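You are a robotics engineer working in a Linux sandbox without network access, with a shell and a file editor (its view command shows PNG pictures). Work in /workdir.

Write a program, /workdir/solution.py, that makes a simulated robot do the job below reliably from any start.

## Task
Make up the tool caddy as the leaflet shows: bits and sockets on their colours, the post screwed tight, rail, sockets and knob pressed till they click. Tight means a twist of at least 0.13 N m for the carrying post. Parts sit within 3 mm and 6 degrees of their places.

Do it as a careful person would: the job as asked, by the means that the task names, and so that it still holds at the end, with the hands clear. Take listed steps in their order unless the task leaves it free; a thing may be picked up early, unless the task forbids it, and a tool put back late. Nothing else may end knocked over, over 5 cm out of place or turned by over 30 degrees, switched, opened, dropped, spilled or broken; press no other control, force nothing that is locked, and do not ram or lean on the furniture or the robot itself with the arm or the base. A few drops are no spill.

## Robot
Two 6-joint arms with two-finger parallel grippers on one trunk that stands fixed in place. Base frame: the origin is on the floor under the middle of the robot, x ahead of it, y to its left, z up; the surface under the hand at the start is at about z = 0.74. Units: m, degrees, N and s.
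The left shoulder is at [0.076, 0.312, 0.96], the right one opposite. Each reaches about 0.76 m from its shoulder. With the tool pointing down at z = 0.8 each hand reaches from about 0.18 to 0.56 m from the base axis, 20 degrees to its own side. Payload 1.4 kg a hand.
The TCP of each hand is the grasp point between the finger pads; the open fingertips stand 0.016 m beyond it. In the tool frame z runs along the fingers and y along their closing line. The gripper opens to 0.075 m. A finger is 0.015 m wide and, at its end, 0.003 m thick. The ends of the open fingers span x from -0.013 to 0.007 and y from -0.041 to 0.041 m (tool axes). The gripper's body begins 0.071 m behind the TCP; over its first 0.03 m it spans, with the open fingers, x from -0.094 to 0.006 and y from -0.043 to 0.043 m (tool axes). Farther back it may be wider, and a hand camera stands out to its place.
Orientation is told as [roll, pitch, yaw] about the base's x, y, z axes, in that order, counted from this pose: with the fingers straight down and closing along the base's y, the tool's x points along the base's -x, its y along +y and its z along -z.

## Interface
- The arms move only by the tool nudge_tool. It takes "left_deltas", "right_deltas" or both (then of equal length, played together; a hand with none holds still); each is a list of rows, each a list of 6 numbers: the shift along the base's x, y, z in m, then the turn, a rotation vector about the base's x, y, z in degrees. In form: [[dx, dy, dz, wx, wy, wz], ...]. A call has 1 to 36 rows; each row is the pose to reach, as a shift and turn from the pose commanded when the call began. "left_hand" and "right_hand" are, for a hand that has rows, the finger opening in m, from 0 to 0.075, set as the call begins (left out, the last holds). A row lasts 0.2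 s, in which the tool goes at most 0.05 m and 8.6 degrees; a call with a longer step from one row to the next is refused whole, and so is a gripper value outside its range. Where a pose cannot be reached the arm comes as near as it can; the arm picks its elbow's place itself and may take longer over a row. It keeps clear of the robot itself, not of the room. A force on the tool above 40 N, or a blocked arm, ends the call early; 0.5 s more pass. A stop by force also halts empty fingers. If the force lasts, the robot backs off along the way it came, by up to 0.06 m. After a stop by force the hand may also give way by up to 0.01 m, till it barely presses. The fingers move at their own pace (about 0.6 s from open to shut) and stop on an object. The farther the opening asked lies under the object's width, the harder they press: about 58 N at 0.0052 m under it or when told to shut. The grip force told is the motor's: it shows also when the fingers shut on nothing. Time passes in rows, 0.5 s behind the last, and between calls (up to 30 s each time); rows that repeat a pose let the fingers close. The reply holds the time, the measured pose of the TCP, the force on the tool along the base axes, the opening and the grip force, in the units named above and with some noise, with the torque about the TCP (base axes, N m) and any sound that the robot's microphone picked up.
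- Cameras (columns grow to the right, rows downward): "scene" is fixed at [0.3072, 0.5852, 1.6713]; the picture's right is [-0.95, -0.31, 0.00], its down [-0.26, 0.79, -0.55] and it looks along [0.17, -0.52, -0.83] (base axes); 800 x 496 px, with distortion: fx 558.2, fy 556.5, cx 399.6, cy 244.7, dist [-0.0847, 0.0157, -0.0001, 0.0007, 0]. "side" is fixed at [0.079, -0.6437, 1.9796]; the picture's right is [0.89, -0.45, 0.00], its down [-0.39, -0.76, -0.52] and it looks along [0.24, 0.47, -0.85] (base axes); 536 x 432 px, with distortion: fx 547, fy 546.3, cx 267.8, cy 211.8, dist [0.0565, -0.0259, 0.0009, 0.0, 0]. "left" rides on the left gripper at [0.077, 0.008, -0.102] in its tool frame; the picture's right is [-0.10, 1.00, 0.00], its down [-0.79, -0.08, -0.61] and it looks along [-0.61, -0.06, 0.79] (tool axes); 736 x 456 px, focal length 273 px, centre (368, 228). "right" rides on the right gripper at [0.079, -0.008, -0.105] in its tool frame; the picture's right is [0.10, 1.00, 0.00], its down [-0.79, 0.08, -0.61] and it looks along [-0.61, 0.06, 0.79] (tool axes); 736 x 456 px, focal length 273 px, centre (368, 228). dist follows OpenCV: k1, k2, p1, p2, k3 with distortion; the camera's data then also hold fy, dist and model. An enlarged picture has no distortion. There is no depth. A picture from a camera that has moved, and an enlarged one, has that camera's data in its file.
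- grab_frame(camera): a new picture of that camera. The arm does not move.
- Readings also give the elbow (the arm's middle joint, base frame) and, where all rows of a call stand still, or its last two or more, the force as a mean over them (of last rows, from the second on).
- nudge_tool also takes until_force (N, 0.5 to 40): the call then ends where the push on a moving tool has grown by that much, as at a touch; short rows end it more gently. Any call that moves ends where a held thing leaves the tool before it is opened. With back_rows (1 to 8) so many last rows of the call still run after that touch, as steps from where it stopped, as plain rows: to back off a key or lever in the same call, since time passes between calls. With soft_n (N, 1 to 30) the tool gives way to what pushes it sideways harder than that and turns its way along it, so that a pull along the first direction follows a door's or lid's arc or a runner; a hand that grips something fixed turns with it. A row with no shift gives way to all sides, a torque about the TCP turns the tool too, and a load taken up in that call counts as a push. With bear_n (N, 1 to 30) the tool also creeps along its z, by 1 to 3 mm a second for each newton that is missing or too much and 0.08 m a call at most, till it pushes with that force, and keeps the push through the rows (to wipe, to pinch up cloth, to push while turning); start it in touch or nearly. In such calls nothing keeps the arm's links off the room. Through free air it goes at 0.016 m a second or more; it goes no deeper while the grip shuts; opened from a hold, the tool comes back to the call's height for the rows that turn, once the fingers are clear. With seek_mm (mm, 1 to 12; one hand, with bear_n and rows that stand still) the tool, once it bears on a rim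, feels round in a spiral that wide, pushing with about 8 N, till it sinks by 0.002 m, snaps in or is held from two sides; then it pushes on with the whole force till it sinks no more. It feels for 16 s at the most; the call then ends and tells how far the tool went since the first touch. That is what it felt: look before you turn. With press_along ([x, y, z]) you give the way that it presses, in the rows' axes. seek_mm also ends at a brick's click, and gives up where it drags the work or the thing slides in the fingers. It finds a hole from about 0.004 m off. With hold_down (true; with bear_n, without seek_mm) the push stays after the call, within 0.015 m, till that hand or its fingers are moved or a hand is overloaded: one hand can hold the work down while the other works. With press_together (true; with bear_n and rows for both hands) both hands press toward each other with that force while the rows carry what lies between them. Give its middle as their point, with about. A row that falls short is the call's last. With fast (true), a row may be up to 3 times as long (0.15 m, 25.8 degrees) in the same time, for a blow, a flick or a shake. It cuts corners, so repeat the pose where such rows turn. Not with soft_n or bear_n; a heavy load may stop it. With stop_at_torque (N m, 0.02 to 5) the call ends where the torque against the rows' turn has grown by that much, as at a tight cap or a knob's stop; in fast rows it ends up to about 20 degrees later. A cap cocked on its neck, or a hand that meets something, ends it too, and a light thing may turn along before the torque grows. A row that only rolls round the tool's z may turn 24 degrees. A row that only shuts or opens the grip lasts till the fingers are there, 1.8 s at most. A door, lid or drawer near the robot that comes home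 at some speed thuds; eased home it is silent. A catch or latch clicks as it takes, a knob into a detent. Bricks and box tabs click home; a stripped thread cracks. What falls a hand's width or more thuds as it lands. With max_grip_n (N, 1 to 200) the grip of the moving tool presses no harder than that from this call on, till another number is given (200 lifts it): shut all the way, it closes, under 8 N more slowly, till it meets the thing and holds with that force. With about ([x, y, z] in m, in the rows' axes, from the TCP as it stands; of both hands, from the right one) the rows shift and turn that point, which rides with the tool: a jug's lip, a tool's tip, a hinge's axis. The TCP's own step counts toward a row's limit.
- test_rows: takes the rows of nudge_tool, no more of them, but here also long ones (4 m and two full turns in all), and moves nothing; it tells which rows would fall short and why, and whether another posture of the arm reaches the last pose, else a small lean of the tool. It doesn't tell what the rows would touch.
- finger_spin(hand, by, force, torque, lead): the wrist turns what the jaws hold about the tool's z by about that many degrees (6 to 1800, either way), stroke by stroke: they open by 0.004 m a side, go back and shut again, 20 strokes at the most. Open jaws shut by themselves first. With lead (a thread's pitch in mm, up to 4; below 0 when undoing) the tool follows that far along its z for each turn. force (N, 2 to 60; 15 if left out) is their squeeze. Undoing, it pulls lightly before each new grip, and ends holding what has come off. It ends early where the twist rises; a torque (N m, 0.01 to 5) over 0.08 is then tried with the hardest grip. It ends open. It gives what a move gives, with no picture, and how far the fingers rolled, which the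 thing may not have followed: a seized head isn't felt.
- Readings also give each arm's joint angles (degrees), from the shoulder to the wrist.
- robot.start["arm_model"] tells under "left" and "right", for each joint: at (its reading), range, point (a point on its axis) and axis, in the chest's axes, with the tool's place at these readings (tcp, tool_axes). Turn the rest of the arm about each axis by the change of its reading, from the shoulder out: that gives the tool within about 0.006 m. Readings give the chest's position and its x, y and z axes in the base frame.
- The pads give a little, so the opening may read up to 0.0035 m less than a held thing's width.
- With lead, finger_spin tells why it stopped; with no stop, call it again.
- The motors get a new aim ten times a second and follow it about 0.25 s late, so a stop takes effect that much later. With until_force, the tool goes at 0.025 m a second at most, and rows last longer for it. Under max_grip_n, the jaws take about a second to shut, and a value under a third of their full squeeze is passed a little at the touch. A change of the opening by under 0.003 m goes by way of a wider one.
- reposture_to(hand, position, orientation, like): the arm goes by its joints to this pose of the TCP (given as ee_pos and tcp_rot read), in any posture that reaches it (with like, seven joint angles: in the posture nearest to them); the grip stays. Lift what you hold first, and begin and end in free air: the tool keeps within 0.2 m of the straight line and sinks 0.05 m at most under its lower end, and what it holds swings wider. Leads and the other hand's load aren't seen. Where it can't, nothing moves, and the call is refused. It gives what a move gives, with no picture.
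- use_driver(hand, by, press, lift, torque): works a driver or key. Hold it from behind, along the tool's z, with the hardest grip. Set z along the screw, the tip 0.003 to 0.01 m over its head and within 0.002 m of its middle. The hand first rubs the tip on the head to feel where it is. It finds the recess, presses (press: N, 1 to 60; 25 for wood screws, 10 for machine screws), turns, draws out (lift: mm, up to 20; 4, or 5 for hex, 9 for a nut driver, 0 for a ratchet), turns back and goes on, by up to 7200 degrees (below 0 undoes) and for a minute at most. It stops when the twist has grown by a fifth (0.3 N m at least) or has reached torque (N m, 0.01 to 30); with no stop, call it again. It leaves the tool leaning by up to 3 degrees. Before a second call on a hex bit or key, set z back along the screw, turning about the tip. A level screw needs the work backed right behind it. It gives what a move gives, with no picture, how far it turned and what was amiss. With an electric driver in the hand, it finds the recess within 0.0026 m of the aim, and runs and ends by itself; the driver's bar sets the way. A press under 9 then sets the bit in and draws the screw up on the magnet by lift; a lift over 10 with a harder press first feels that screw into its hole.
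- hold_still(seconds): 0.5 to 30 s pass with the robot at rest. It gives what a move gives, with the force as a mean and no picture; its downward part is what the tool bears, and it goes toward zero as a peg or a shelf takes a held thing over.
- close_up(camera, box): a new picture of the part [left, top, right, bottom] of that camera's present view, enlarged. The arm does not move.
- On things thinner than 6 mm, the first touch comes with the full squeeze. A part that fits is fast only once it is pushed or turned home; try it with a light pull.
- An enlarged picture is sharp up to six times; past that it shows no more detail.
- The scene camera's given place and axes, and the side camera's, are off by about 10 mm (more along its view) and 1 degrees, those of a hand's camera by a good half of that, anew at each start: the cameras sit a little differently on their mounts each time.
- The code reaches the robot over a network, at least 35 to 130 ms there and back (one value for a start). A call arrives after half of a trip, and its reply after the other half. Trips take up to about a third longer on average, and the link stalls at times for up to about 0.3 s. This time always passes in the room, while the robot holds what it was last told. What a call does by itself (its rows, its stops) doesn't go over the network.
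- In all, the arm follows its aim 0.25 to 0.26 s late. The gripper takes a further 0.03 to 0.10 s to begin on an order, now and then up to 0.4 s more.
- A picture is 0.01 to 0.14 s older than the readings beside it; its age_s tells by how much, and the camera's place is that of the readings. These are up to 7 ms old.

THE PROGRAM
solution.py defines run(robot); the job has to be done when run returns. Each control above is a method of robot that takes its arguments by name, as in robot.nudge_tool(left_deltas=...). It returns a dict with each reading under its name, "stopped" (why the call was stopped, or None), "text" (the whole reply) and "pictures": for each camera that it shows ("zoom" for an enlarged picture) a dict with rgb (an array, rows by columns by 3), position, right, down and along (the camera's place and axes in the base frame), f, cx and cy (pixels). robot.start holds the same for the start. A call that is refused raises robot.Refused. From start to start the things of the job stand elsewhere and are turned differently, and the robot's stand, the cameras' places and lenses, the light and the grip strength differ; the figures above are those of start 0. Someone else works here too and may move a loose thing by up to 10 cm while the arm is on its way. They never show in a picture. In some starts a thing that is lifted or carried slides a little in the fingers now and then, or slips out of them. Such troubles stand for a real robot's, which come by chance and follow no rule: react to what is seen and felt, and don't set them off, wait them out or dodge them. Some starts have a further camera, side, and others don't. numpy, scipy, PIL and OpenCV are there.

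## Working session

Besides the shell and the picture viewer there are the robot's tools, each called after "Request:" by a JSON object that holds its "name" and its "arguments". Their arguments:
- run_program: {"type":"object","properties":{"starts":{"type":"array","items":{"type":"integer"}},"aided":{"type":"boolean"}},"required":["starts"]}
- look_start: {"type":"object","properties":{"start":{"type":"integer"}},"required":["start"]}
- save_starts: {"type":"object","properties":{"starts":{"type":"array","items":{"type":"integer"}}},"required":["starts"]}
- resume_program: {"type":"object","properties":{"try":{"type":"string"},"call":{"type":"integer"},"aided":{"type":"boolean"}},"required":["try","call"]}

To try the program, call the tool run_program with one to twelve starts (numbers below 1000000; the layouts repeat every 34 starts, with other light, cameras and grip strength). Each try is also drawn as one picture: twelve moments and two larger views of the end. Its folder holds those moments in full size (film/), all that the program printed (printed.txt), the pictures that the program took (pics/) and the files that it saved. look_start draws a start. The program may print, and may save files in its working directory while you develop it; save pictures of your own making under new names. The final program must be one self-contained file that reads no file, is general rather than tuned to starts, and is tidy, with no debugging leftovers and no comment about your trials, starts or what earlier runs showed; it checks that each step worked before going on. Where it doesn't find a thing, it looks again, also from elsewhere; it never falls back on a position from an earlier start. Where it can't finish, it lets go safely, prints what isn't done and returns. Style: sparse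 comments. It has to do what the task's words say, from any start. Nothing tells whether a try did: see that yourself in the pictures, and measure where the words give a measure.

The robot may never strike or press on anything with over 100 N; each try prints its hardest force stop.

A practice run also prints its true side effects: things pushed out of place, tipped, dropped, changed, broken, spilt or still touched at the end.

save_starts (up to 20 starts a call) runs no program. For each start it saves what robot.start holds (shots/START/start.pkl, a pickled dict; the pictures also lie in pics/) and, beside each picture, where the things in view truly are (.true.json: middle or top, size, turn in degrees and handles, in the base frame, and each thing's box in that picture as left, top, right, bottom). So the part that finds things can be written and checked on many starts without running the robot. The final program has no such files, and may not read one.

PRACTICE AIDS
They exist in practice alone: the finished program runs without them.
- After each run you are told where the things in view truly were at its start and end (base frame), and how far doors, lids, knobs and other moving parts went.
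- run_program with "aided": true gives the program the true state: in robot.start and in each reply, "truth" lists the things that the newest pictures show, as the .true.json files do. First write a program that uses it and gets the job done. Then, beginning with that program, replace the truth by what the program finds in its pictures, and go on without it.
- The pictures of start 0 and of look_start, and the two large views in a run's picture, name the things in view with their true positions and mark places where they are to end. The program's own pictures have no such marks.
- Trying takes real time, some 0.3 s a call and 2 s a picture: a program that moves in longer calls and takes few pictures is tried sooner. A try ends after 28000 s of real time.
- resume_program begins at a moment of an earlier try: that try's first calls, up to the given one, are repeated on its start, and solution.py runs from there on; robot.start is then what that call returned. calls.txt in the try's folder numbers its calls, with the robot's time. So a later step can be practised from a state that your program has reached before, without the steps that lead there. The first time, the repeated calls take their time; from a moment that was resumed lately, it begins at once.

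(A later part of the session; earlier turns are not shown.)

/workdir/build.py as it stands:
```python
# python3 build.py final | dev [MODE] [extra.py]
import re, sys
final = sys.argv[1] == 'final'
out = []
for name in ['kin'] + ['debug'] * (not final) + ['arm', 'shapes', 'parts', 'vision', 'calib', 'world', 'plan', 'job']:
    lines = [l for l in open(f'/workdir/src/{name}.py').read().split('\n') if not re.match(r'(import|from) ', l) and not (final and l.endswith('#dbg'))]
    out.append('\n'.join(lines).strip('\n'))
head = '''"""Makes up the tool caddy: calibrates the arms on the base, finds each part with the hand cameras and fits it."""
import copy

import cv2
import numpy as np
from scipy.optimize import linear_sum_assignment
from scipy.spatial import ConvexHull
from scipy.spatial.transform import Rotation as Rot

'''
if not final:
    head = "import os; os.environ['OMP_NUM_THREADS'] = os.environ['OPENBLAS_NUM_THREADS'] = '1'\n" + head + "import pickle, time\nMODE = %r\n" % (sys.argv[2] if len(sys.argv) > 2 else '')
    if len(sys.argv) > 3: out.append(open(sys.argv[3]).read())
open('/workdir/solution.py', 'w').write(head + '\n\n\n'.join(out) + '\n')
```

```bash
cd /workdir && python3 build.py dev && python3 -c "import solution" && cat dl.py
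```

```text
import sys,re
# python3 dl.py RUN a b [s]: compact debug log
run,a,b=sys.argv[1],int(sys.argv[2]),int(sys.argv[3]); S=len(sys.argv)>4; o=''
for l in open(f'/workdir/runs/{run}/dbg.txt'):
    w=l.split()
    if not w or not w[0].isdigit() or not a<=int(w[0])<=b or w[1] in('tray','leaflet') : continue
    t=re.sub(r'\[ ','[',' '.join(w[1:])); t=re.sub(r'-?0\.(?=[ \]])','0',t); t=re.sub(r'(\d)\.(?=[ \]])',r'\1',t)
    if w[1]=='settle':
        if S: o+=' s'+t[7:]
    elif w[1]=='go':
        m=re.match(r'go \[(.*?)\] \[(.*?)\](.*)',t); c=m[1].split(); g=m[2].split()
        if float(c[3])!=0: o+=' %s(%s)%s'%({'-1.7':'L','-2':'r'}.get(c[3],'P'+c[3][1:]),' '.join(g[:3]),m[3].strip())
    elif w[1]=='tap': o+=' T'+t[t.index('] [')+2:]
    elif w[1] in('press','turn','found','grip','carrier','base','held'): o+=' | '+(re.sub(r' \[[^\]]*,.*?\]','',t) if w[1]=='press' else t)
    else: o+='\n'+w[0]+' '+t[:110]
print(o)
```

Request:
{"name": "run_program", "arguments": {"starts": [102,103,104,105,106,108], "aided": true}}

```text
start 102: the program ran to its end; ended at 1382 s after 895 calls; force stops 0; side effects: none; picture: runs/028_start102/film.png
truly, at the start (base frame, m): caddy base middle [0.485, 0.031, 0.757], turned -95.0 degrees; bit holder middle [0.539, 0.317, 0.754], turned 74.0 degrees; red ringed bit middle [0.433, 0.26, 0.769], turned -90.0 degrees; orange ringed bit middle [0.478, 0.296, 0.769], turned -90.0 degrees; yellow ringed bit middle [0.433, 0.368, 0.769], turned -90.0 degrees; green ringed bit middle [0.478, 0.332, 0.769], turned -90.0 degrees; blue ringed bit middle [0.478, 0.26, 0.769], turned -90.0 degrees; purple ringed bit middle [0.433, 0.332, 0.769], turned -90.0 degrees; white ringed bit middle [0.478, 0.368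, 0.769], turned -90.0 degrees; black ringed bit middle [0.433, 0.296, 0.769], turned -90.0 degrees; pocket level middle [0.711, 0.359, 0.751], turned 67.0 degrees; bit driver middle [0.47, -0.424, 0.753], turned -94.0 degrees; socket rail middle [0.518, -0.169, 0.753], turned 0.0 degrees; red ringed socket middle [0.466, -0.335, 0.758], turned 93.0 degrees; orange ringed socket middle [0.632, 0.002, 0.754], turned -130.0 degrees; yellow ringed socket middle [0.582, -0.345, 0.758], turned -117.0 degrees
truly, at the end (base frame, m): caddy base middle [0.418, 0.049, 0.757], turned -95.0 degrees; bit holder middle [0.356, 0.055, 0.766], turned -95.0 degrees; red ringed bit middle [0.363, 0.132, 0.785], turned -85.0 degrees; orange ringed bit middle [0.361, 0.11, 0.785], turned 72.0 degrees; yellow ringed bit middle [0.359, 0.088, 0.785], turned 119.0 degrees; green ringed bit middle [0.357, 0.066, 0.785], turned -110.0 degrees; blue ringed bit middle [0.355, 0.044, 0.785], turned 129.0 degrees; purple ringed bit middle [0.353, 0.022, 0.785], turned 99.0 degrees; white ringed bit middle [0.351, 0.0, 0.785], turned 99.0 degrees; black ringed bit middle [0.349, -0.022, 0.785], turned 137.0 degrees; pocket level middle [0.453, 0.119, 0.767], turned -95.0 degrees; bit driver middle [0.486, 0.045, 0.769], turned 175.0 degrees; socket rail middle [0.404, 0.051, 0.766], turned -95.0 degrees; red ringed socket middle [0.412, 0.14, 0.78], turned 136.0 degrees; orange ringed socket middle [0.409, 0.105, 0.78], turned -136.0 degrees; yellow ringed socket middle [0.405, 0.069, 0.78], turned -51.0 degrees
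knob: it does not go in
green socket: it does not go in
orange bit: it has slid in the fingers
orange bit: it has slid in the fingers
The caddy is made up.

start 103: the program ran to its end; ended at 607 s after 379 calls; force stops 0; side effects: none; picture: runs/028_start103/film.png
truly, at the start (base frame, m): caddy base middle [0.474, -0.08, 0.757], turned 92.0 degrees; bit holder middle [0.706, 0.271, 0.75], turned -84.0 degrees; red ringed bit middle [0.433, 0.16, 0.769], turned -90.0 degrees; orange ringed bit middle [0.478, 0.196, 0.769], turned -90.0 degrees; yellow ringed bit middle [0.433, 0.268, 0.769], turned -90.0 degrees; green ringed bit middle [0.478, 0.232, 0.769], turned -90.0 degrees; blue ringed bit middle [0.478, 0.16, 0.769], turned -90.0 degrees; purple ringed bit middle [0.433, 0.232, 0.769], turned -90.0 degrees; white ringed bit middle [0.478, 0.268, 0.769], turned -90.0 degrees; black ringed bit middle [0.433, 0.196, 0.769], turned -90.0 degrees; pocket level middle [0.668, -0.013, 0.751], turned 162.0 degrees; bit driver middle [0.393, -0.396, 0.757], turned 85.0 degrees; socket rail middle [0.518, -0.269, 0.753], turned 0.0 degrees; red ringed socket middle [0.613, -0.114, 0.754], turned -127.0 degrees; orange ringed socket middle [0.603, -0.076, 0.754], turned 82.0 degrees; yellow ringed socket middle [0.672, -0.18, 0.754], turned -86.0 degrees
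truly, at the end (base frame, m): caddy base middle [0.366, -0.059, 0.757], turned 94.0 degrees; bit holder middle [0.706, 0.271, 0.75], turned -84.0 degrees; red ringed bit middle [0.433, 0.16, 0.769], turned -90.0 degrees; orange ringed bit middle [0.478, 0.196, 0.769], turned -90.0 degrees; yellow ringed bit middle [0.433, 0.268, 0.769], turned -90.0 degrees; green ringed bit middle [0.478, 0.232, 0.769], turned -90.0 degrees; blue ringed bit middle [0.478, 0.16, 0.769], turned -90.0 degrees; purple ringed bit middle [0.433, 0.232, 0.769], turned -90.0 degrees; white ringed bit middle [0.478, 0.268, 0.769], turned -90.0 degrees; black ringed bit middle [0.433, 0.196, 0.769], turned -90.0 degrees; pocket level middle [0.343, -0.132, 0.767], turned 94.0 degrees; bit driver middle [0.297, -0.065, 0.769], turned 4.0 degrees; socket rail middle [0.38, -0.058, 0.766], turned 94.0 degrees; red ringed socket middle [0.612, -0.114, 0.754], turned -127.0 degrees; orange ringed socket middle [0.603, -0.076, 0.754], turned 82.0 degrees; yellow ringed socket middle [0.672, -0.18, 0.754], turned -86.0 degrees
base: the fingers did not get round it
Stopping: can't multiply sequence by non-int of type 'numpy.bool'
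Not done: red socket, orange socket, yellow socket, green socket, blue socket, purple socket, holder, red bit, orange bit, yellow bit, green bit, blue bit, purple bit, white bit, black bit

start 104: the program ran to its end; ended at 141 s after 88 calls; force stops 0; side effects: none; picture: runs/028_start104/film.png
truly, at the start (base frame, m): caddy base middle [0.514, -0.115, 0.757], turned -91.0 degrees; bit holder middle [0.526, 0.169, 0.754], turned -101.0 degrees; red ringed bit middle [0.433, 0.11, 0.769], turned -90.0 degrees; orange ringed bit middle [0.478, 0.146, 0.769], turned -90.0 degrees; yellow ringed bit middle [0.433, 0.218, 0.769], turned -90.0 degrees; green ringed bit middle [0.478, 0.182, 0.769], turned -90.0 degrees; blue ringed bit middle [0.478, 0.11, 0.769], turned -90.0 degrees; purple ringed bit middle [0.433, 0.182, 0.769], turned -90.0 degrees; white ringed bit middle [0.478, 0.218, 0.769], turned -90.0 degrees; black ringed bit middle [0.433, 0.146, 0.769], turned -90.0 degrees; pocket level middle [0.682, 0.077, 0.751], turned 112.0 degrees; bit driver middle [0.398, -0.478, 0.757], turned 104.0 degrees; socket rail middle [0.335, -0.281, 0.749], turned 69.0 degrees; red ringed socket middle [0.685, -0.087, 0.754], turned -127.0 degrees; orange ringed socket middle [0.367, -0.087, 0.754], turned 79.0 degrees; yellow ringed socket middle [0.73, -0.363, 0.754], turned 114.0 degrees
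truly, at the end (base frame, m): caddy base middle [0.514, -0.115, 0.757], turned -91.0 degrees; bit holder middle [0.526, 0.169, 0.754], turned -101.0 degrees; red ringed bit middle [0.433, 0.11, 0.769], turned -90.0 degrees; orange ringed bit middle [0.478, 0.146, 0.769], turned -90.0 degrees; yellow ringed bit middle [0.433, 0.218, 0.769], turned -90.0 degrees; green ringed bit middle [0.478, 0.182, 0.769], turned -90.0 degrees; blue ringed bit middle [0.478, 0.11, 0.769], turned -90.0 degrees; purple ringed bit middle [0.433, 0.182, 0.769], turned -90.0 degrees; white ringed bit middle [0.478, 0.218, 0.769], turned -90.0 degrees; black ringed bit middle [0.433, 0.146, 0.769], turned -90.0 degrees; pocket level middle [0.682, 0.077, 0.751], turned 112.0 degrees; bit driver middle [0.398, -0.478, 0.757], turned 104.0 degrees; socket rail middle [0.335, -0.281, 0.749], turned 69.0 degrees; red ringed socket middle [0.685, -0.087, 0.754], turned -127.0 degrees; orange ringed socket middle [0.367, -0.087, 0.754], turned 79.0 degrees; yellow ringed socket middle [0.73, -0.363, 0.754], turned 114.0 degrees
Stopping: can't multiply sequence by non-int of type 'numpy.bool'
Not done: level, driver, post, knob, rail, red socket, orange socket, yellow socket, green socket, blue socket, purple socket, holder, red bit, orange bit, yellow bit, green bit, blue bit, purple bit, white bit, black bit

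start 105: the program ran to its end; ended at 645 s after 388 calls; force stops 0; side effects: none; picture: runs/028_start105/film.png
truly, at the start (base frame, m): caddy base middle [0.505, -0.041, 0.757], turned 176.0 degrees; bit holder middle [0.62, 0.201, 0.754], turned -90.0 degrees; red ringed bit middle [0.505, 0.158, 0.769], turned -90.0 degrees; orange ringed bit middle [0.55, 0.194, 0.769], turned -90.0 degrees; yellow ringed bit middle [0.505, 0.266, 0.769], turned -90.0 degrees; green ringed bit middle [0.55, 0.23, 0.769], turned -90.0 degrees; blue ringed bit middle [0.55, 0.158, 0.769], turned -90.0 degrees; purple ringed bit middle [0.505, 0.23, 0.769], turned -90.0 degrees; white ringed bit middle [0.55, 0.266, 0.769], turned -90.0 degrees; black ringed bit middle [0.505, 0.194, 0.769], turned -90.0 degrees; pocket level middle [0.538, 0.379, 0.751], turned -40.0 degrees; bit driver middle [0.395, -0.482, 0.753], turned 177.0 degrees; socket rail middle [0.705, -0.136, 0.749], turned 103.0 degrees; red ringed socket middle [0.573, -0.248, 0.758], turned 143.0 degrees; orange ringed socket middle [0.522, -0.518, 0.754], turned 90.0 degrees; yellow ringed socket middle [0.346, -0.217, 0.754], turned -45.0 degrees
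truly, at the end (base frame, m): caddy base middle [0.464, -0.045, 0.757], turned 174.0 degrees; bit holder middle [0.62, 0.201, 0.754], turned -90.0 degrees; red ringed bit middle [0.505, 0.158, 0.769], turned -90.0 degrees; orange ringed bit middle [0.55, 0.194, 0.769], turned -90.0 degrees; yellow ringed bit middle [0.505, 0.266, 0.769], turned -90.0 degrees; green ringed bit middle [0.55, 0.23, 0.769], turned -90.0 degrees; blue ringed bit middle [0.55, 0.158, 0.769], turned -90.0 degrees; purple ringed bit middle [0.505, 0.23, 0.769], turned -90.0 degrees; white ringed bit middle [0.55, 0.266, 0.769], turned -90.0 degrees; black ringed bit middle [0.505, 0.194, 0.769], turned -90.0 degrees; pocket level middle [0.533, -0.08, 0.767], turned -6.0 degrees; bit driver middle [0.456, -0.114, 0.769], turned 85.0 degrees; socket rail middle [0.466, -0.031, 0.766], turned 174.0 degrees; red ringed socket middle [0.555, -0.04, 0.78], turned -143.0 degrees; orange ringed socket middle [0.52, -0.037, 0.78], turned 146.0 degrees; yellow ringed socket middle [0.348, -0.216, 0.754], turned -72.0 degrees
yellow socket: it has slid in the fingers
Stopping: can't multiply sequence by non-int of type 'numpy.bool'
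Not done: yellow socket, green socket, blue socket, purple socket, holder, red bit, orange bit, yellow bit, green bit, blue bit, purple bit, white bit, black bit

start 106: the program ran to its end; ended at 219 s after 144 calls; force stops 0; side effects: none; picture: runs/028_start106/film.png
truly, at the start (base frame, m): caddy base middle [0.55, -0.097, 0.757], turned 3.0 degrees; bit holder middle [0.557, 0.219, 0.754], turned -82.0 degrees; red ringed bit middle [0.449, 0.161, 0.769], turned -82.0 degrees; orange ringed bit middle [0.488, 0.203, 0.769], turned -82.0 degrees; yellow ringed bit middle [0.434, 0.268, 0.769], turned -82.0 degrees; green ringed bit middle [0.483, 0.238, 0.769], turned -82.0 degrees; blue ringed bit middle [0.493, 0.167, 0.769], turned -82.0 degrees; purple ringed bit middle [0.439, 0.232, 0.769], turned -82.0 degrees; white ringed bit middle [0.478, 0.274, 0.769], turned -82.0 degrees; black ringed bit middle [0.444, 0.197, 0.769], turned -82.0 degrees; pocket level middle [0.568, 0.043, 0.751], turned -12.0 degrees; bit driver middle [0.518, -0.421, 0.757], turned -90.0 degrees; socket rail middle [0.518, -0.269, 0.753], turned 0.0 degrees; red ringed socket middle [0.455, -0.478, 0.754], turned 71.0 degrees; orange ringed socket middle [0.387, -0.01, 0.754], turned 150.0 degrees; yellow ringed socket middle [0.71, -0.387, 0.754], turned 2.0 degrees
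truly, at the end (base frame, m): caddy base middle [0.55, -0.097, 0.757], turned 3.0 degrees; bit holder middle [0.557, 0.219, 0.754], turned -82.0 degrees; red ringed bit middle [0.449, 0.161, 0.769], turned -82.0 degrees; orange ringed bit middle [0.488, 0.203, 0.769], turned -82.0 degrees; yellow ringed bit middle [0.434, 0.268, 0.769], turned -82.0 degrees; green ringed bit middle [0.483, 0.238, 0.769], turned -82.0 degrees; blue ringed bit middle [0.493, 0.167, 0.769], turned -82.0 degrees; purple ringed bit middle [0.439, 0.232, 0.769], turned -82.0 degrees; white ringed bit middle [0.478, 0.274, 0.769], turned -82.0 degrees; black ringed bit middle [0.444, 0.197, 0.769], turned -82.0 degrees; pocket level middle [0.374, 0.128, 0.751], turned -62.0 degrees; bit driver middle [0.518, -0.421, 0.757], turned -90.0 degrees; socket rail middle [0.518, -0.269, 0.753], turned 0.0 degrees; red ringed socket middle [0.455, -0.478, 0.754], turned 71.0 degrees; orange ringed socket middle [0.331, 0.111, 0.754], turned -170.0 degrees; yellow ringed socket middle [0.71, -0.387, 0.754], turned 2.0 degrees
base: it is not where it was
Stopping: can't multiply sequence by non-int of type 'numpy.bool'
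Not done: level, driver, post, knob, rail, red socket, orange socket, yellow socket, green socket, blue socket, purple socket, holder, red bit, orange bit, yellow bit, green bit, blue bit, purple bit, white bit, black bit

start 108: the program ran to its end; ended at 1199 s after 792 calls; force stops 1, the hardest at 40 N; side effects: none; picture: runs/028_start108/film.png
truly, at the start (base frame, m): caddy base middle [0.339, -0.029, 0.757], turned -15.0 degrees; bit holder middle [0.569, 0.279, 0.754], turned -79.0 degrees; red ringed bit middle [0.461, 0.218, 0.769], turned -91.0 degrees; orange ringed bit middle [0.507, 0.253, 0.769], turned -91.0 degrees; yellow ringed bit middle [0.463, 0.326, 0.769], turned -91.0 degrees; green ringed bit middle [0.507, 0.289, 0.769], turned -91.0 degrees; blue ringed bit middle [0.506, 0.217, 0.769], turned -91.0 degrees; purple ringed bit middle [0.462, 0.29, 0.769], turned -91.0 degrees; white ringed bit middle [0.508, 0.325, 0.769], turned -91.0 degrees; black ringed bit middle [0.462, 0.254, 0.769], turned -91.0 degrees; pocket level middle [0.576, 0.039, 0.751], turned -93.0 degrees; bit driver middle [0.58, -0.434, 0.756], turned -78.0 degrees; socket rail middle [0.518, -0.219, 0.753], turned 0.0 degrees; red ringed socket middle [0.605, -0.072, 0.754], turned -163.0 degrees; orange ringed socket middle [0.542, -0.33, 0.758], turned -13.0 degrees; yellow ringed socket middle [0.555, -0.049, 0.754], turned -50.0 degrees
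truly, at the end (base frame, m): caddy base middle [0.376, -0.028, 0.757], turned -17.0 degrees; bit holder middle [0.358, -0.088, 0.766], turned -17.0 degrees; red ringed bit middle [0.284, -0.065, 0.785], turned 173.0 degrees; orange ringed bit middle [0.305, -0.072, 0.785], turned -17.0 degrees; yellow ringed bit middle [0.326, -0.078, 0.785], turned -156.0 degrees; green ringed bit middle [0.347, -0.084, 0.785], turned -137.0 degrees; blue ringed bit middle [0.368, -0.091, 0.785], turned -127.0 degrees; purple ringed bit middle [0.389, -0.097, 0.785], turned -97.0 degrees; white ringed bit middle [0.41, -0.104, 0.785], turned -118.0 degrees; black ringed bit middle [0.431, -0.11, 0.785], turned 135.0 degrees; pocket level middle [0.315, 0.02, 0.767], turned 163.0 degrees; bit driver middle [0.398, 0.037, 0.769], turned -107.0 degrees; socket rail middle [0.372, -0.041, 0.766], turned -17.0 degrees; red ringed socket middle [0.286, -0.015, 0.78], turned -101.0 degrees; orange ringed socket middle [0.321, -0.026, 0.78], turned -140.0 degrees; yellow ringed socket middle [0.355, -0.036, 0.78], turned -29.0 degrees
The caddy is made up.
```

View /workdir/runs/028_start102/film.png

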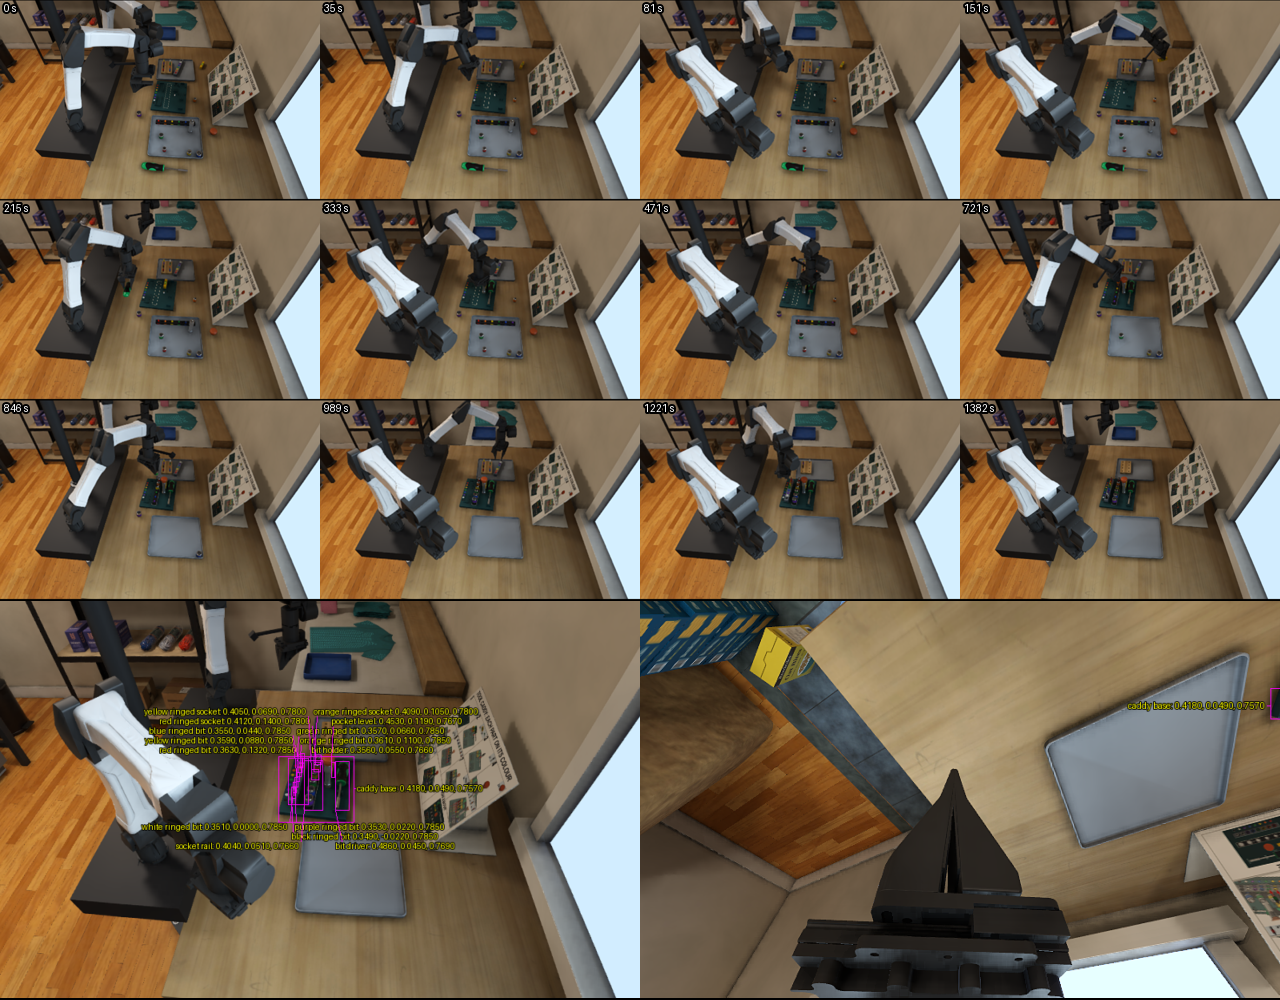

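```bash
cd /workdir; grep -A14 STOP runs/028_start104/dbg.txt | tail -8; python3 dl.py 028_start102 60 2000 | grep -v '^[0-9]* bits' | sed 's/| found [^|]*//g' | cut -c1-700
```

```text
  File "solution.py", line 2122, in persist
    self.review(wanted)
    ~~~~~~~~~~~^^^^^^^^
  File "solution.py", line 1833, in review
    self.find_base(views)
    ~~~~~~~~~~~~~~^^^^^^^
  File "solution.py", line 1821, in find_base
    found = max(found, world.fit_base(view), key=lambda f: f.support - 10 / (f.count + 1))

64 sightings [9, 9]
64 sightings [12, 12]
64 sightings [12, 12]
64 strays 1 18
64 block 0.64
64 == survey t=88 cpu=60 MB=261
64 drag [-0.07 0.02] []
64 take base left -0.6 staging tilt 0 [0.485 0.029 0.74 ] | base 0.95 271 [-1.6 0.7 0.2 -0.5 0 0.1] | grip 31.2 of 31.0 [0.2 0.5 0.1 0.1 0 0 ] | base 0.97 321 [-0.7 0.1 0.9 -0.3 0 -0.4]
81 == base t=137 cpu=62 MB=261
81 take level left -10.0 staging tilt 48 [0.716 0.358 0.738]
83 sight 0.92 [1.8 -0.2 0.6 -0.2 -0.9 1.4] | grip 15.2 of 16.0 [2.7 0.3 1.7 -0.1 0.2 0.4] | held 0.88 152 [-2.1 1.1 3.2 -0.3 4.1 -0.7] P1(2.3 -0.8 1.2)
100 take level left -0.8 final tilt 0 [0.442 0.48 0.74 ]
104 sight 0.91 [-3.3 0.6 1.1 0 -0.2 -0.3] | grip 15.0 of 16.0 [-0.1 -0.1 1.4 0 0 0.1] | held 0.98 82 [0.4 0.8 1.1 0 -0.2 -0.8] | base 0.95 233 [0.1 0.1 0.9 -0.2 -0.2 0 ] L(4.8 -5.9 8.5) P4(-0.7 1.1 -0.8) | base 0.95 235 [-0.5 -0.1 1.3 -0.3 -0.2 0.2]
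120 seated level 0.91 [-0.1 0.7 0.4 -0.3 0.6 -0.5]
120 == level t=194 cpu=66 MB=261
120 take driver right -3.3 staging tilt 0 [0.468 -0.426 0.74 ]
123 sight 0.41 [-1 0.3 -0.2 0 -0.1 -0.1] | grip 34.3 of 34.7 [0 0.2 0.4 0 0.2 0.1] | held first 0.79 | held 0.79 161 [-0.7 -0.3 0.4 0 0.4 0 ] P1(2.1 -0.6 1.8)
141 take driver left -0.7 final tilt 0 [0.261 -0.018 0.74 ]
144 sight 0.60 [0 -1.2 0.2 0 0.5 0 ] | grip 33.9 of 34.7 [0.3 0 0.5 0 0.2 -0.2] | held 0.83 148 [-0.4 -0.7 0.1 0 0.2 -0.2] | base 0.97 307 [0.5 1.4 1.2 -0.5 0 0.2] L(-2.6 -3.4 5.9) P3(-2.6 -1 -1.2) | base 0.98 337 [-0.1 -0.3 1.3 -0.3 -0.1 0 ]
163 seated driver 0.70 [-2.2 -1.3 0 0.3 0.9 -0.1]
163 == driver t=259 cpu=72 MB=261
163 take post right -1.5 final tilt 23 [0.591 -0.219 0.745]
167 sight 0.55 [-0.2 -1.8 -0.8 -0.1 -0.1 0 ] | grip 20.5 of 22.6 [0.5 -0.5 0.4 0 -0.1 0.2] | held 0.89 168 [0.4 0.3 -1 0.5 0 0 ] | base 0.95 317 [0.6 -2.2 0.8 -0.3 0.1 -0.1] L(-0.8 -0.1 8.6) r(-1.1 1.2 4.4) P3(-0.9 0.9 4.3) | base 0.94 331 [-0.6 -0.4 0.9 -0.2 0.1 0 ]
191 seated post 0.62 [-0.1 0.7 5.4 -0.1 -0.1 0 ]
191 take post left -2.4 final tilt 0 [0.445 0.045 0.756] | base 0.96 299 [-1 1.6 1 -0.4 0 -0.1] | grip 20.9 of 22.6 [-0.6 1.1 -1.5 -0.2 -0.1 0 ]
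204 strokes [164 -36] | turn 36 -36 0.01 [0.3 -0.5 -0.4] | turn 236 -36 0.02 [1 -1.8 -0.1] | turn 436 -36 0.03 [1.3 -2 0.5] | turn 636 -36 -0.02 [0.5 -1.7 -0.4] | turn 836 -36 -0.02 [0.8 -1.8 0.4] | turn 1036 -36 0.01 [1.1 -2.3 -0.5] | turn 1236 -36 0.01 [0.8 -2 -2 ] | turn 1436 -36 0.16 [1 -1.8 1.7] | turn 1438 162 0.14 [0.7 0.4 1.6] | turn 1441 159 0.14 [0.8 0.3 1.5] | turn 1443 157 0.16 [0.9 0.2 1.5] | turn 1445 155 0.22 [1 0 1.4] | turn 1447 153 0.2 [0.5 0.2 1.3] | turn 1450 150 0.19 [0.4 -0.1 1.1] | turn 1452 148 0.33 [0.8 -0.6 1.2]
293 == post t=502 cpu=74 MB=261
293 take knob right -3.9 final tilt 47 [0.711 -0.223 0.739]
297 sight 0.94 [-0.1 -0.2 -1.5 0 0 0 ] | grip 35.9 of 38.0 [0.3 -0.8 1 0.2 -0.1 0.2] | held 0.90 115 [0.3 -0.2 -0.1 -0.2 1.7 0 ] | base 0.89 161 [1.5 -2.5 1 0.1 0 0.2] | carrier 0.85 204 [-0.2 0.1 -0.4 0 0 0 ] L(-2.4 -1.2 8.4) r(-2 0.6 8.2) L(-2 2.2 8.4) r(-1.7 0.1 8.3) L(-1.5 -0.5 8.3) r(-0.8 -0.1 8.3) L(0.6 1.1 8.6) r(1.1 -0.5 8.2) L(0 -0.5 8.7) r(0.4 1.1 8.5) L(2 2.2 8.3) r(2.6 -0.3 8.5) L(-0.1 -0.5 8.4) r(0.5 1.6 8.5)
334 TROUBLE knob it does not go in | held 0.92 116 [-0.6 -0.1 0 -0.2 0.4 0 ] | base 0.92 75 [-0.9 -0.2 -0.3 -0.1 0.1 -0.6] | carrier 0.87 204 [0 0.7 0.4 0 0 0 ] L(0.5 -2.5 6) P4(0.4 -1.6 -1.6)CLICK | base 0.87 27 [0.2 1.1 0.1 0 0 -0.2]
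345 seated knob 0.91 [0.4 1.3 0.7 0.1 0.2 0 ]
345 == knob t=583 cpu=78 MB=261
345 take rail right -5.5 staging tilt 8 [0.517 -0.172 0.745]
349 sight 0.76 [-1.3 2.1 -0.4 0.1 0.3 0.3] | grip 22.9 of 24.0 [0.4 0 1 0.1 0.1 -0.1] | held 0.95 184 [0.5 -0.2 -0.3 0.1 -0.3 0 ] P1(-1 1.5 1.5)
365 take rail left -2.2 final tilt 8 [0.258 -0.021 0.74 ]
369 sight 0.69 [0.8 -0.3 0.6 0.1 0.3 -0.2] | grip 23.0 of 24.0 [0.4 -0.6 -1 0.2 0.1 0 ] | held first 0.75 | held 0.75 178 [0.5 -1.1 -1.3 0.1 2.7 -0.9] | base 0.92 176 [1.4 2.3 1.5 -0.1 0 0.5] L(-1.3 0.4 3.1) P4(-0.9 0.5 -1.5)CLICK | base 0.94 179 [-1.5 0.4 1.1 -0.4 0.1 0.1]
391 seated rail 0.59 [-0.1 0.4 0.3 0.2 0.4 0.2]
391 == rail t=652 cpu=86 MB=261
391 take red socket right -2.2 final tilt 30 [0.466 -0.337 0.744]
395 sight 0.88 [-2.7 0.1 0 0 0 0 ] | grip 15.3 of 17.0 [-0.6 0.2 0.3 0 -0.3 -0.1] | held 0.96 216 [0.1 -0.3 -0.1 -0.1 -0.4 0 ] | base 0.97 151 [0.9 -3 0.1 0 -0.1 -0.2] | carrier 0.68 190 [0.6 0.5 0.1 0 0 0.1] L(-0.8 -1.4 6.5) r(-0.9 0.6 5.9) L(1.6 2.3 9.4) r(1.8 -0.2 8.6) L(-0.8 -1.3 6.3) P4(-1.4 0.1 3) P8(-2.2 0.8 -1.8)CLICK | base 0.91 192 [-0.4 -0.6 0.7 -0.1 -0.2 0 ]
422 seated red socket 0.74 [1.2 -0.5 1.7 -0.2 0 0 ]
422 == red socket t=698 cpu=88 MB=261
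422 take orange socket right -4.1 final tilt 44 [0.63 0 0.742]
426 sight 0.77 [-1.2 -2.3 -1.2 0 0 0 ] | grip 16.5 of 18.0 [0 -0.9 -0.2 0.1 -0.1 0 ] | held 0.95 208 [1.3 -0.2 -1.6 0 -0.6 0 ] | base 0.96 165 [0.8 -0.1 0.6 0 -0.3 -0.4] | carrier 0.57 148 [-0.1 0.4 0 0 0 -0.1] L(-0.6 -1 8.3) r(-0.5 0.2 8.4) L(-1.3 0.4 7.2) r(-1.1 -0.3 6.3) L(1 -0.7 8.5) r(1.5 2.1 8.6) L(1.8 1.8 8.7) r(2.4 0 8.6) L(-0.7 -1.6 6.9) r(-1.2 0.3 5.9) P4(-1.5 0 3.9) P8(-2.2 -0.4 -1.7)CLICK | base 0.96 157 [-0.8 -0.4 1.1 0 -0.3 0.1]
461 seated orange socket 0.73 [0.7 -0.4 1.6 0 -0.3 0 ]
461 == orange socket t=757 cpu=92 MB=261
461 take yellow socket right -2.3 final tilt 16 [0.58 -0.348 0.745]
465 sight 0.61 [0.7 -1.5 0.1 0 0 0 ] | grip 18.1 of 19.2 [-0.4 -0.9 -0.2 -0.1 0.2 0 ] | held 0.91 161 [0.9 -0.3 0 0 0.6 0 ] | base 0.90 187 [-0.1 1.9 0.9 -0.4 0 0.4] | carrier 0.67 112 [-0.1 -0.3 0 0 0 0.3] L(-1 -2.8 9.7) r(-1.4 -2.9 9.8) L(1.1 4.3 9.3) r(1.6 -1.3 9.8) L(-0.4 -3.7 9.8) r(-1.5 -3.4 9.5) L(0.4 2.4 9.3) r(-0.9 -1 9.5) L(-1.5 -3 9.4) r(-1.5 -3.1 9.6) L(0.8 1.9 9.6) r(-1 -0.1 6.7) P4(-0.9 0.3 4.4) P8(-0.6 0.6 -0.8)CLICK | base 0.94 191 [0.1 0.4 1.2 -0.5 -0.1 0 ]
502 seated yellow socket 0.55 [0.4 0.5 1.3 0.2 0 0 ]
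502 == yellow socket t=822 cpu=94 MB=261
502 take green socket right -2.1 final tilt 0 [0.447 -0.264 0.744]
507 sight 0.85 [-2.2 -0.7 0.4 0 0 0 ] | grip 20.9 of 21.8 [0.2 -0.2 0.4 0.1 0.1 0 ] | held 0.92 174 [-0.3 -0.2 0.6 0.1 0.7 0 ] | base 0.92 134 [-1.2 -1.4 0.7 -0.4 0.1 0.3] | carrier 0.72 80 [-0.3 0 0 0 0 -0.1] L(0.4 -2.3 8.8) r(-0.7 -2.6 9.4) L(2.6 3.8 8.8) r(1.2 0.8 9.1) L(-0.1 -4.1 9.3) r(0.1 -3.5 8.6) L(-0.2 3.7 9.6) r(-2.1 -1.9 9.3) L(-0.1 -2.6 8.7) r(-0.5 -3.5 8.8) L(1.8 3 9.2) r(0.4 -2.5 8.9) L(-1.2 -3.9 8.9) r(-1.1 -4.1 9.1)
542 TROUBLE green socket it does not go in | held 0.94 173 [-0.1 0 0.2 0 0 0 ] | base 0.95 137 [0.6 1.2 0.7 -0.4 0.1 -0.1] | carrier 0.75 83 [-0.2 -0.1 0.1 0 0 0 ] L(-1.8 -4 9.4) r(-2.5 -2.5 9) L(1.1 2.6 8.8) r(-0.4 -0.1 6.4) P4(-1.1 0.7 4.2) P8(-1.1 1.3 -1)CLICK | base 0.94 175 [0.2 -0.5 0.8 -0.4 0 0 ]
560 seated green socket 0.63 [0.2 0.9 1.7 0 -0.1 0 ]
560 == green socket t=914 cpu=97 MB=261
560 take blue socket right -3.0 final tilt 30 [0.624 -0.354 0.745]
565 sight 0.85 [-0.6 0.8 -0.8 0 0 0 ] | grip 22.3 of 24.0 [-0.2 -0.2 1 -0.1 0 0 ] | held 0.96 218 [0.6 -0.3 -1 -0.1 -0.6 0 ] | base 0.99 176 [-0.6 -0.8 0.1 0.1 0.1 0 ] | carrier 0.64 111 [-0.6 -0.5 0.2 0 0 0.7] L(-0.2 -1.8 9.3) r(-0.4 0.2 6.8) P4(-0.4 0 4.8) P8(-0.5 -0.6 -0.2)CLICK | base 0.98 202 [0.1 -0.1 0 0 0 0 ]
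586 seated blue socket 0.76 [-0.9 -0.2 1.5 -0.1 0 0 ]
586 == blue socket t=950 cpu=99 MB=261
586 take purple socket right -0.5 final tilt 0 [0.317 -0.126 0.739]
590 sight 0.74 [-1 -0.4 0.6 0 0 0 ] | grip 24.8 of 26.0 [-0.1 -0.1 0.1 -0.1 0.1 0 ] | held 0.96 180 [-0.6 -0.2 0.9 0 0.5 0 ] | base 0.99 146 [0.7 0.9 0.2 -0.1 0.1 -0.2] | carrier 0.54 72 [0 -0.5 0.1 0 0 0.1] L(0.5 -1.2 8.6) r(-0.8 1 5.9) P4(0 1.1 4.1) P8(-0.1 0.7 -0.6)CLICK | base 0.96 190 [-0.6 -1.5 0 -0.1 0.1 0.2]
611 seated purple socket 0.75 [-0.9 0.3 0.6 -0.1 0.1 0 ]
611 == purple socket t=983 cpu=100 MB=261
611 take holder left -1.0 final tilt 8 [0.541 0.316 0.745]
616 sight 0.83 [1 -0.5 0.7 0 -0.2 0.2] | grip 23.7 of 24.0 [-0.1 -1.1 -1.2 0.3 0.1 0.1] | held 0.93 258 [-1.4 0.7 0.1 0 0.3 -0.2] | base 0.91 61 [1.1 2.1 0.3 -0.3 0 -0.3] L(6.1 -2.5 8.7) P4(-0.8 0.9 0) | base 0.93 193 [0 -0.1 0.6 -0.4 -0.2 0.1]
637 seated holder 0.85 [-0.9 -0.3 1.5 -0.1 -0.1 0 ]
637 == holder t=1021 cpu=101 MB=261
637 take red bit left -0.8 final tilt 0 [0.435 0.259 0.744]
641 sight 0.57 [0.9 0.1 0.7 0 0 0 ] | grip 8.4 of 9.3 [0.2 -0.7 1.8 -0.2 0.3 0 ] | held 0.95 80 [0.3 0.6 0.1 0.2 0.4 0 ] | base 0.91 171 [0.5 -0.7 0.4 -0.2 0 0 ] | carrier 0.93 209 [-0.6 -0.6 0.2 0 0 0 ] L(3.3 -3.1 15.5) r(3.1 -2.2 15.4) L(0.1 -0.1 16.4) r(0.5 -1.8 15.4) L(0.6 -1.8 15.7) r(0.6 0 12.3) P3(1.5 0.1 -0.7) | base 0.90 162 [-1.7 0.9 0.4 -0.3 0 0.1]
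666 seated red bit 0.56 [0.1 -1.1 3.6 0 -0.1 0 ]
673 find base 0.96 [-0.3 0.7 0.5 -0.3 -0.2 0 ]
673 seated red bit 0.63 [1.5 -2.1 2.9 0.1 -0.1 0 ]
673 == red bit t=1069 cpu=103 MB=261
673 take orange bit left -1.0 final tilt 8 [0.481 0.294 0.744]
676 sight 0.56 [0.5 -0.1 0.5 0 0 0 ] | grip 8.0 of 9.3 [0.4 -0.2 2 0 0.2 0 ] | held first 0.73 | held 0.84 87 [-4.2 0.5 0.1 0.2 15.3 0 ]
688 TROUBLE orange bit it has slid in the fingers | held first 0.72 | held 0.85 60 [5 -0.2 0.7 -0.1 -13.5 0 ]
692 TROUBLE orange bit it has slid in the fingers | held 0.83 59 [0.1 0.1 -0.2 0.1 -0.2 0 ] | base 0.96 177 [0.9 -0.8 0.3 -0.1 0.1 -0.1] | carrier 0.77 87 [0.4 -0.5 0.3 0 0 0.1] L(1.1 -0.8 13.4) r(0 -0.4 9.1) P3(1.3 0.3 -1.4) | base 0.94 184 [-1.5 0 0.6 -0.2 0.1 0.3]
705 seated orange bit 0.19 [-0.2 -0.1 0.9 0.1 0 0 ]
712 find base 0.95 [0.6 0.7 0.3 -0.3 -0.1 -0.1]
712 seated orange bit 0.55 [1 -1.4 2.4 0.1 -0.1 0 ]
712 == orange bit t=1123 cpu=109 MB=261
712 take yellow bit left -1.0 final tilt 8 [0.436 0.367 0.744]
715 sight 0.58 [1.7 1.7 0.6 0 0 0 ] | grip 8.2 of 9.3 [0.3 -0.3 0.8 -0.2 0 -0.1] | held first 0.77 | held 0.77 66 [-0.8 0.6 -0.1 0.1 -0.1 0 ] | base 0.91 150 [0.3 -1.3 0.4 -0.3 0.1 -0.1] | carrier 0.89 135 [-0.6 -0.5 0.8 0 0 0 ] L(1.7 -1.4 13.1) r(1.2 -0.3 9) P3(2.9 0 -2.3) | base 0.90 148 [-0.1 -0.7 1.4 0 -0.2 0 ]
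733 seated yellow bit 0.17 [0.9 -0.2 0.5 0.1 0 0 ]
743 find base 0.92 [0.9 -0.8 0 -0.3 0.1 0 ]
743 seated yellow bit 0.53 [1 1 2 0.1 -0.1 0 ]
743 == yellow bit t=1167 cpu=114 MB=261
743 take green bit left -1.0 final tilt 8 [0.481 0.33 0.744]
746 sight 0.64 [2.8 3.8 0.3 0 0 0 ] | grip 8.2 of 9.3 [0 0.3 -1 -0.2 -0.1 0.1] | held first 0.77 | held 0.90 67 [2 0.2 -4.8 0.2 3.3 0 ] | base 0.92 138 [-1.4 1 0.5 -0.4 0.1 0.1] | carrier 0.92 168 [0.2 -0.5 0.6 0 0 0 ] L(0.2 -2.1 13.3) r(0.7 -1.7 11.5) P3(3.5 0 -2.3) | base 0.93 149 [0.3 0 0.7 -0.3 0 0 ]
768 seated green bit 0.39 [0.3 0.2 1.1 0 0 0 ]
768 == green bit t=1200 cpu=117 MB=261
768 take blue bit left -1.0 final tilt 8 [0.48 0.258 0.744]
772 sight 0.63 [2.4 3.2 0.6 0 0 0 ] | grip 8.2 of 9.3 [0.6 -0.6 1.2 0.1 -0.1 0 ] | held first 0.79 | held 0.79 63 [-0.6 0.5 -0.1 0 0.6 0 ] | base 0.96 161 [-0.1 0.3 0.8 -0.4 0.2 0 ] | carrier 0.90 183 [-0.2 -0.5 0.6 0 0 0 ] L(0.7 0.2 12.8) P3(1.4 0.6 -2) | base 0.93 169 [-1.3 0.2 0.9 -0.5 0.1 0.2]
792 seated blue bit 0.28 [0.5 0.1 0.8 0 0 0 ]
802 find base 0.98 [1.5 0.8 0.5 -0.1 0 0.1]
802 seated blue bit 0.57 [1.1 -0.5 1.6 0.1 0.1 0 ]
802 == blue bit t=1248 cpu=122 MB=261
802 take purple bit left -1.0 final tilt 8 [0.436 0.331 0.744]
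805 sight 0.67 [2.4 4.7 0.7 0 0 0 ] | grip 8.3 of 9.3 [0 -0.5 0.5 0.1 0 -0.1] | held first 0.70 | held 0.70 70 [-0.6 0.8 -0.2 0.2 0.3 0 ] | base 0.97 216 [0 -0.9 0.8 -0.4 0.2 -0.3] | carrier 0.91 181 [-0.4 -0.4 0.5 0 0 0 ] L(1.1 -1.1 13.4) r(1.2 0.2 9.3) P3(2.5 0.6 -1.9) | base 0.95 229 [-0.7 -0.1 0.9 -0.5 0.2 0.1]
825 seated purple bit 0.08 [-0.1 -3.6 0.4 0 0 0 ]
835 find base 0.96 [1.2 0.9 0.8 -0.2 0 0.2]
835 seated purple bit 0.58 [1.6 -0.6 1.3 0 0.1 0 ]
835 == purple bit t=1294 cpu=126 MB=261
835 take white bit left -1.4 final tilt 8 [0.481 0.366 0.744]
838 sight 0.68 [2 6.2 0.5 0 0 0 ] | grip 8.0 of 9.3 [0.2 -0.4 0.2 -0.4 0.4 0 ] | held first 0.70 | held 0.70 60 [0.6 0.5 0.2 0.1 -0.4 0 ] | base 0.96 239 [-0.5 -1.2 0.8 -0.5 0.1 -0.3] | carrier 0.89 210 [0.2 -0.5 0.6 0 0 0 ] L(1.2 -2.1 13.9) r(1.2 -0.4 7.9) P3(1.5 -0.2 -2.2) | base 0.97 218 [-0.7 0 0.7 -0.5 0.1 0.1]
858 seated white bit 0.30 [0.8 0.8 0.9 0 0 0 ]
858 == white bit t=1328 cpu=129 MB=261
858 take black bit left -1.4 final tilt 8 [0.436 0.295 0.744]
862 sight 0.65 [2.2 7.2 0.3 0 0 0 ] | grip 8.0 of 9.3 [0 -0.3 0.5 0.2 0 0.1] | held 0.86 65 [-1.1 0.4 0.6 0.2 2.2 0 ] | base 0.96 214 [0.1 0.3 1.4 -0.2 0.2 0 ] | carrier 0.97 213 [0.2 0.2 0.5 0 0 0 ] L(0.7 0.1 14.8) r(0.2 0.2 12.2) P3(0.5 1.2 -1.6) | base 0.96 226 [-0.9 0.5 1.3 -0.3 0.2 0.1]
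880 seated black bit 0.51 [-0.1 0.4 2.9 0 0 0 ]
880 == black bit t=1360 cpu=131 MB=261
894 find base 0.95 [3 -0.4 0.2 -0.2 0 -0.3]
894 seated level 0.81 [-1 1.2 -0.5 -0.2 0.2 0 ]
894 seated driver 0.65 [-3.3 -0.7 -0.9 -0.7 0.1 0.3]
894 seated holder 0.78 [-0.6 0.3 0.3 0.5 0.1 0.2]
894 seated red bit 0.65 [-1.3 0.6 1.2 0 0.1 0 ]
894 seated orange bit 0.62 [-1.1 0.7 1.3 -0.1 0 0 ]
894 seated yellow bit 0.56 [-0.6 0.3 1.6 0 0.1 0 ]
894 seated green bit 0.66 [-0.7 0.4 1.8 0 0.2 0 ]
894 seated blue bit 0.60 [-0.3 0.3 1.7 0 0.1 0 ]
894 seated purple bit 0.59 [-0.2 0.2 1.8 0.2 0.2 0 ]
894 seated white bit 0.51 [0.1 0.5 1.4 0.1 0.1 0 ]
894 seated black bit 0.44 [0.7 -0.4 -1.7 -0.1 0 0 ]
```

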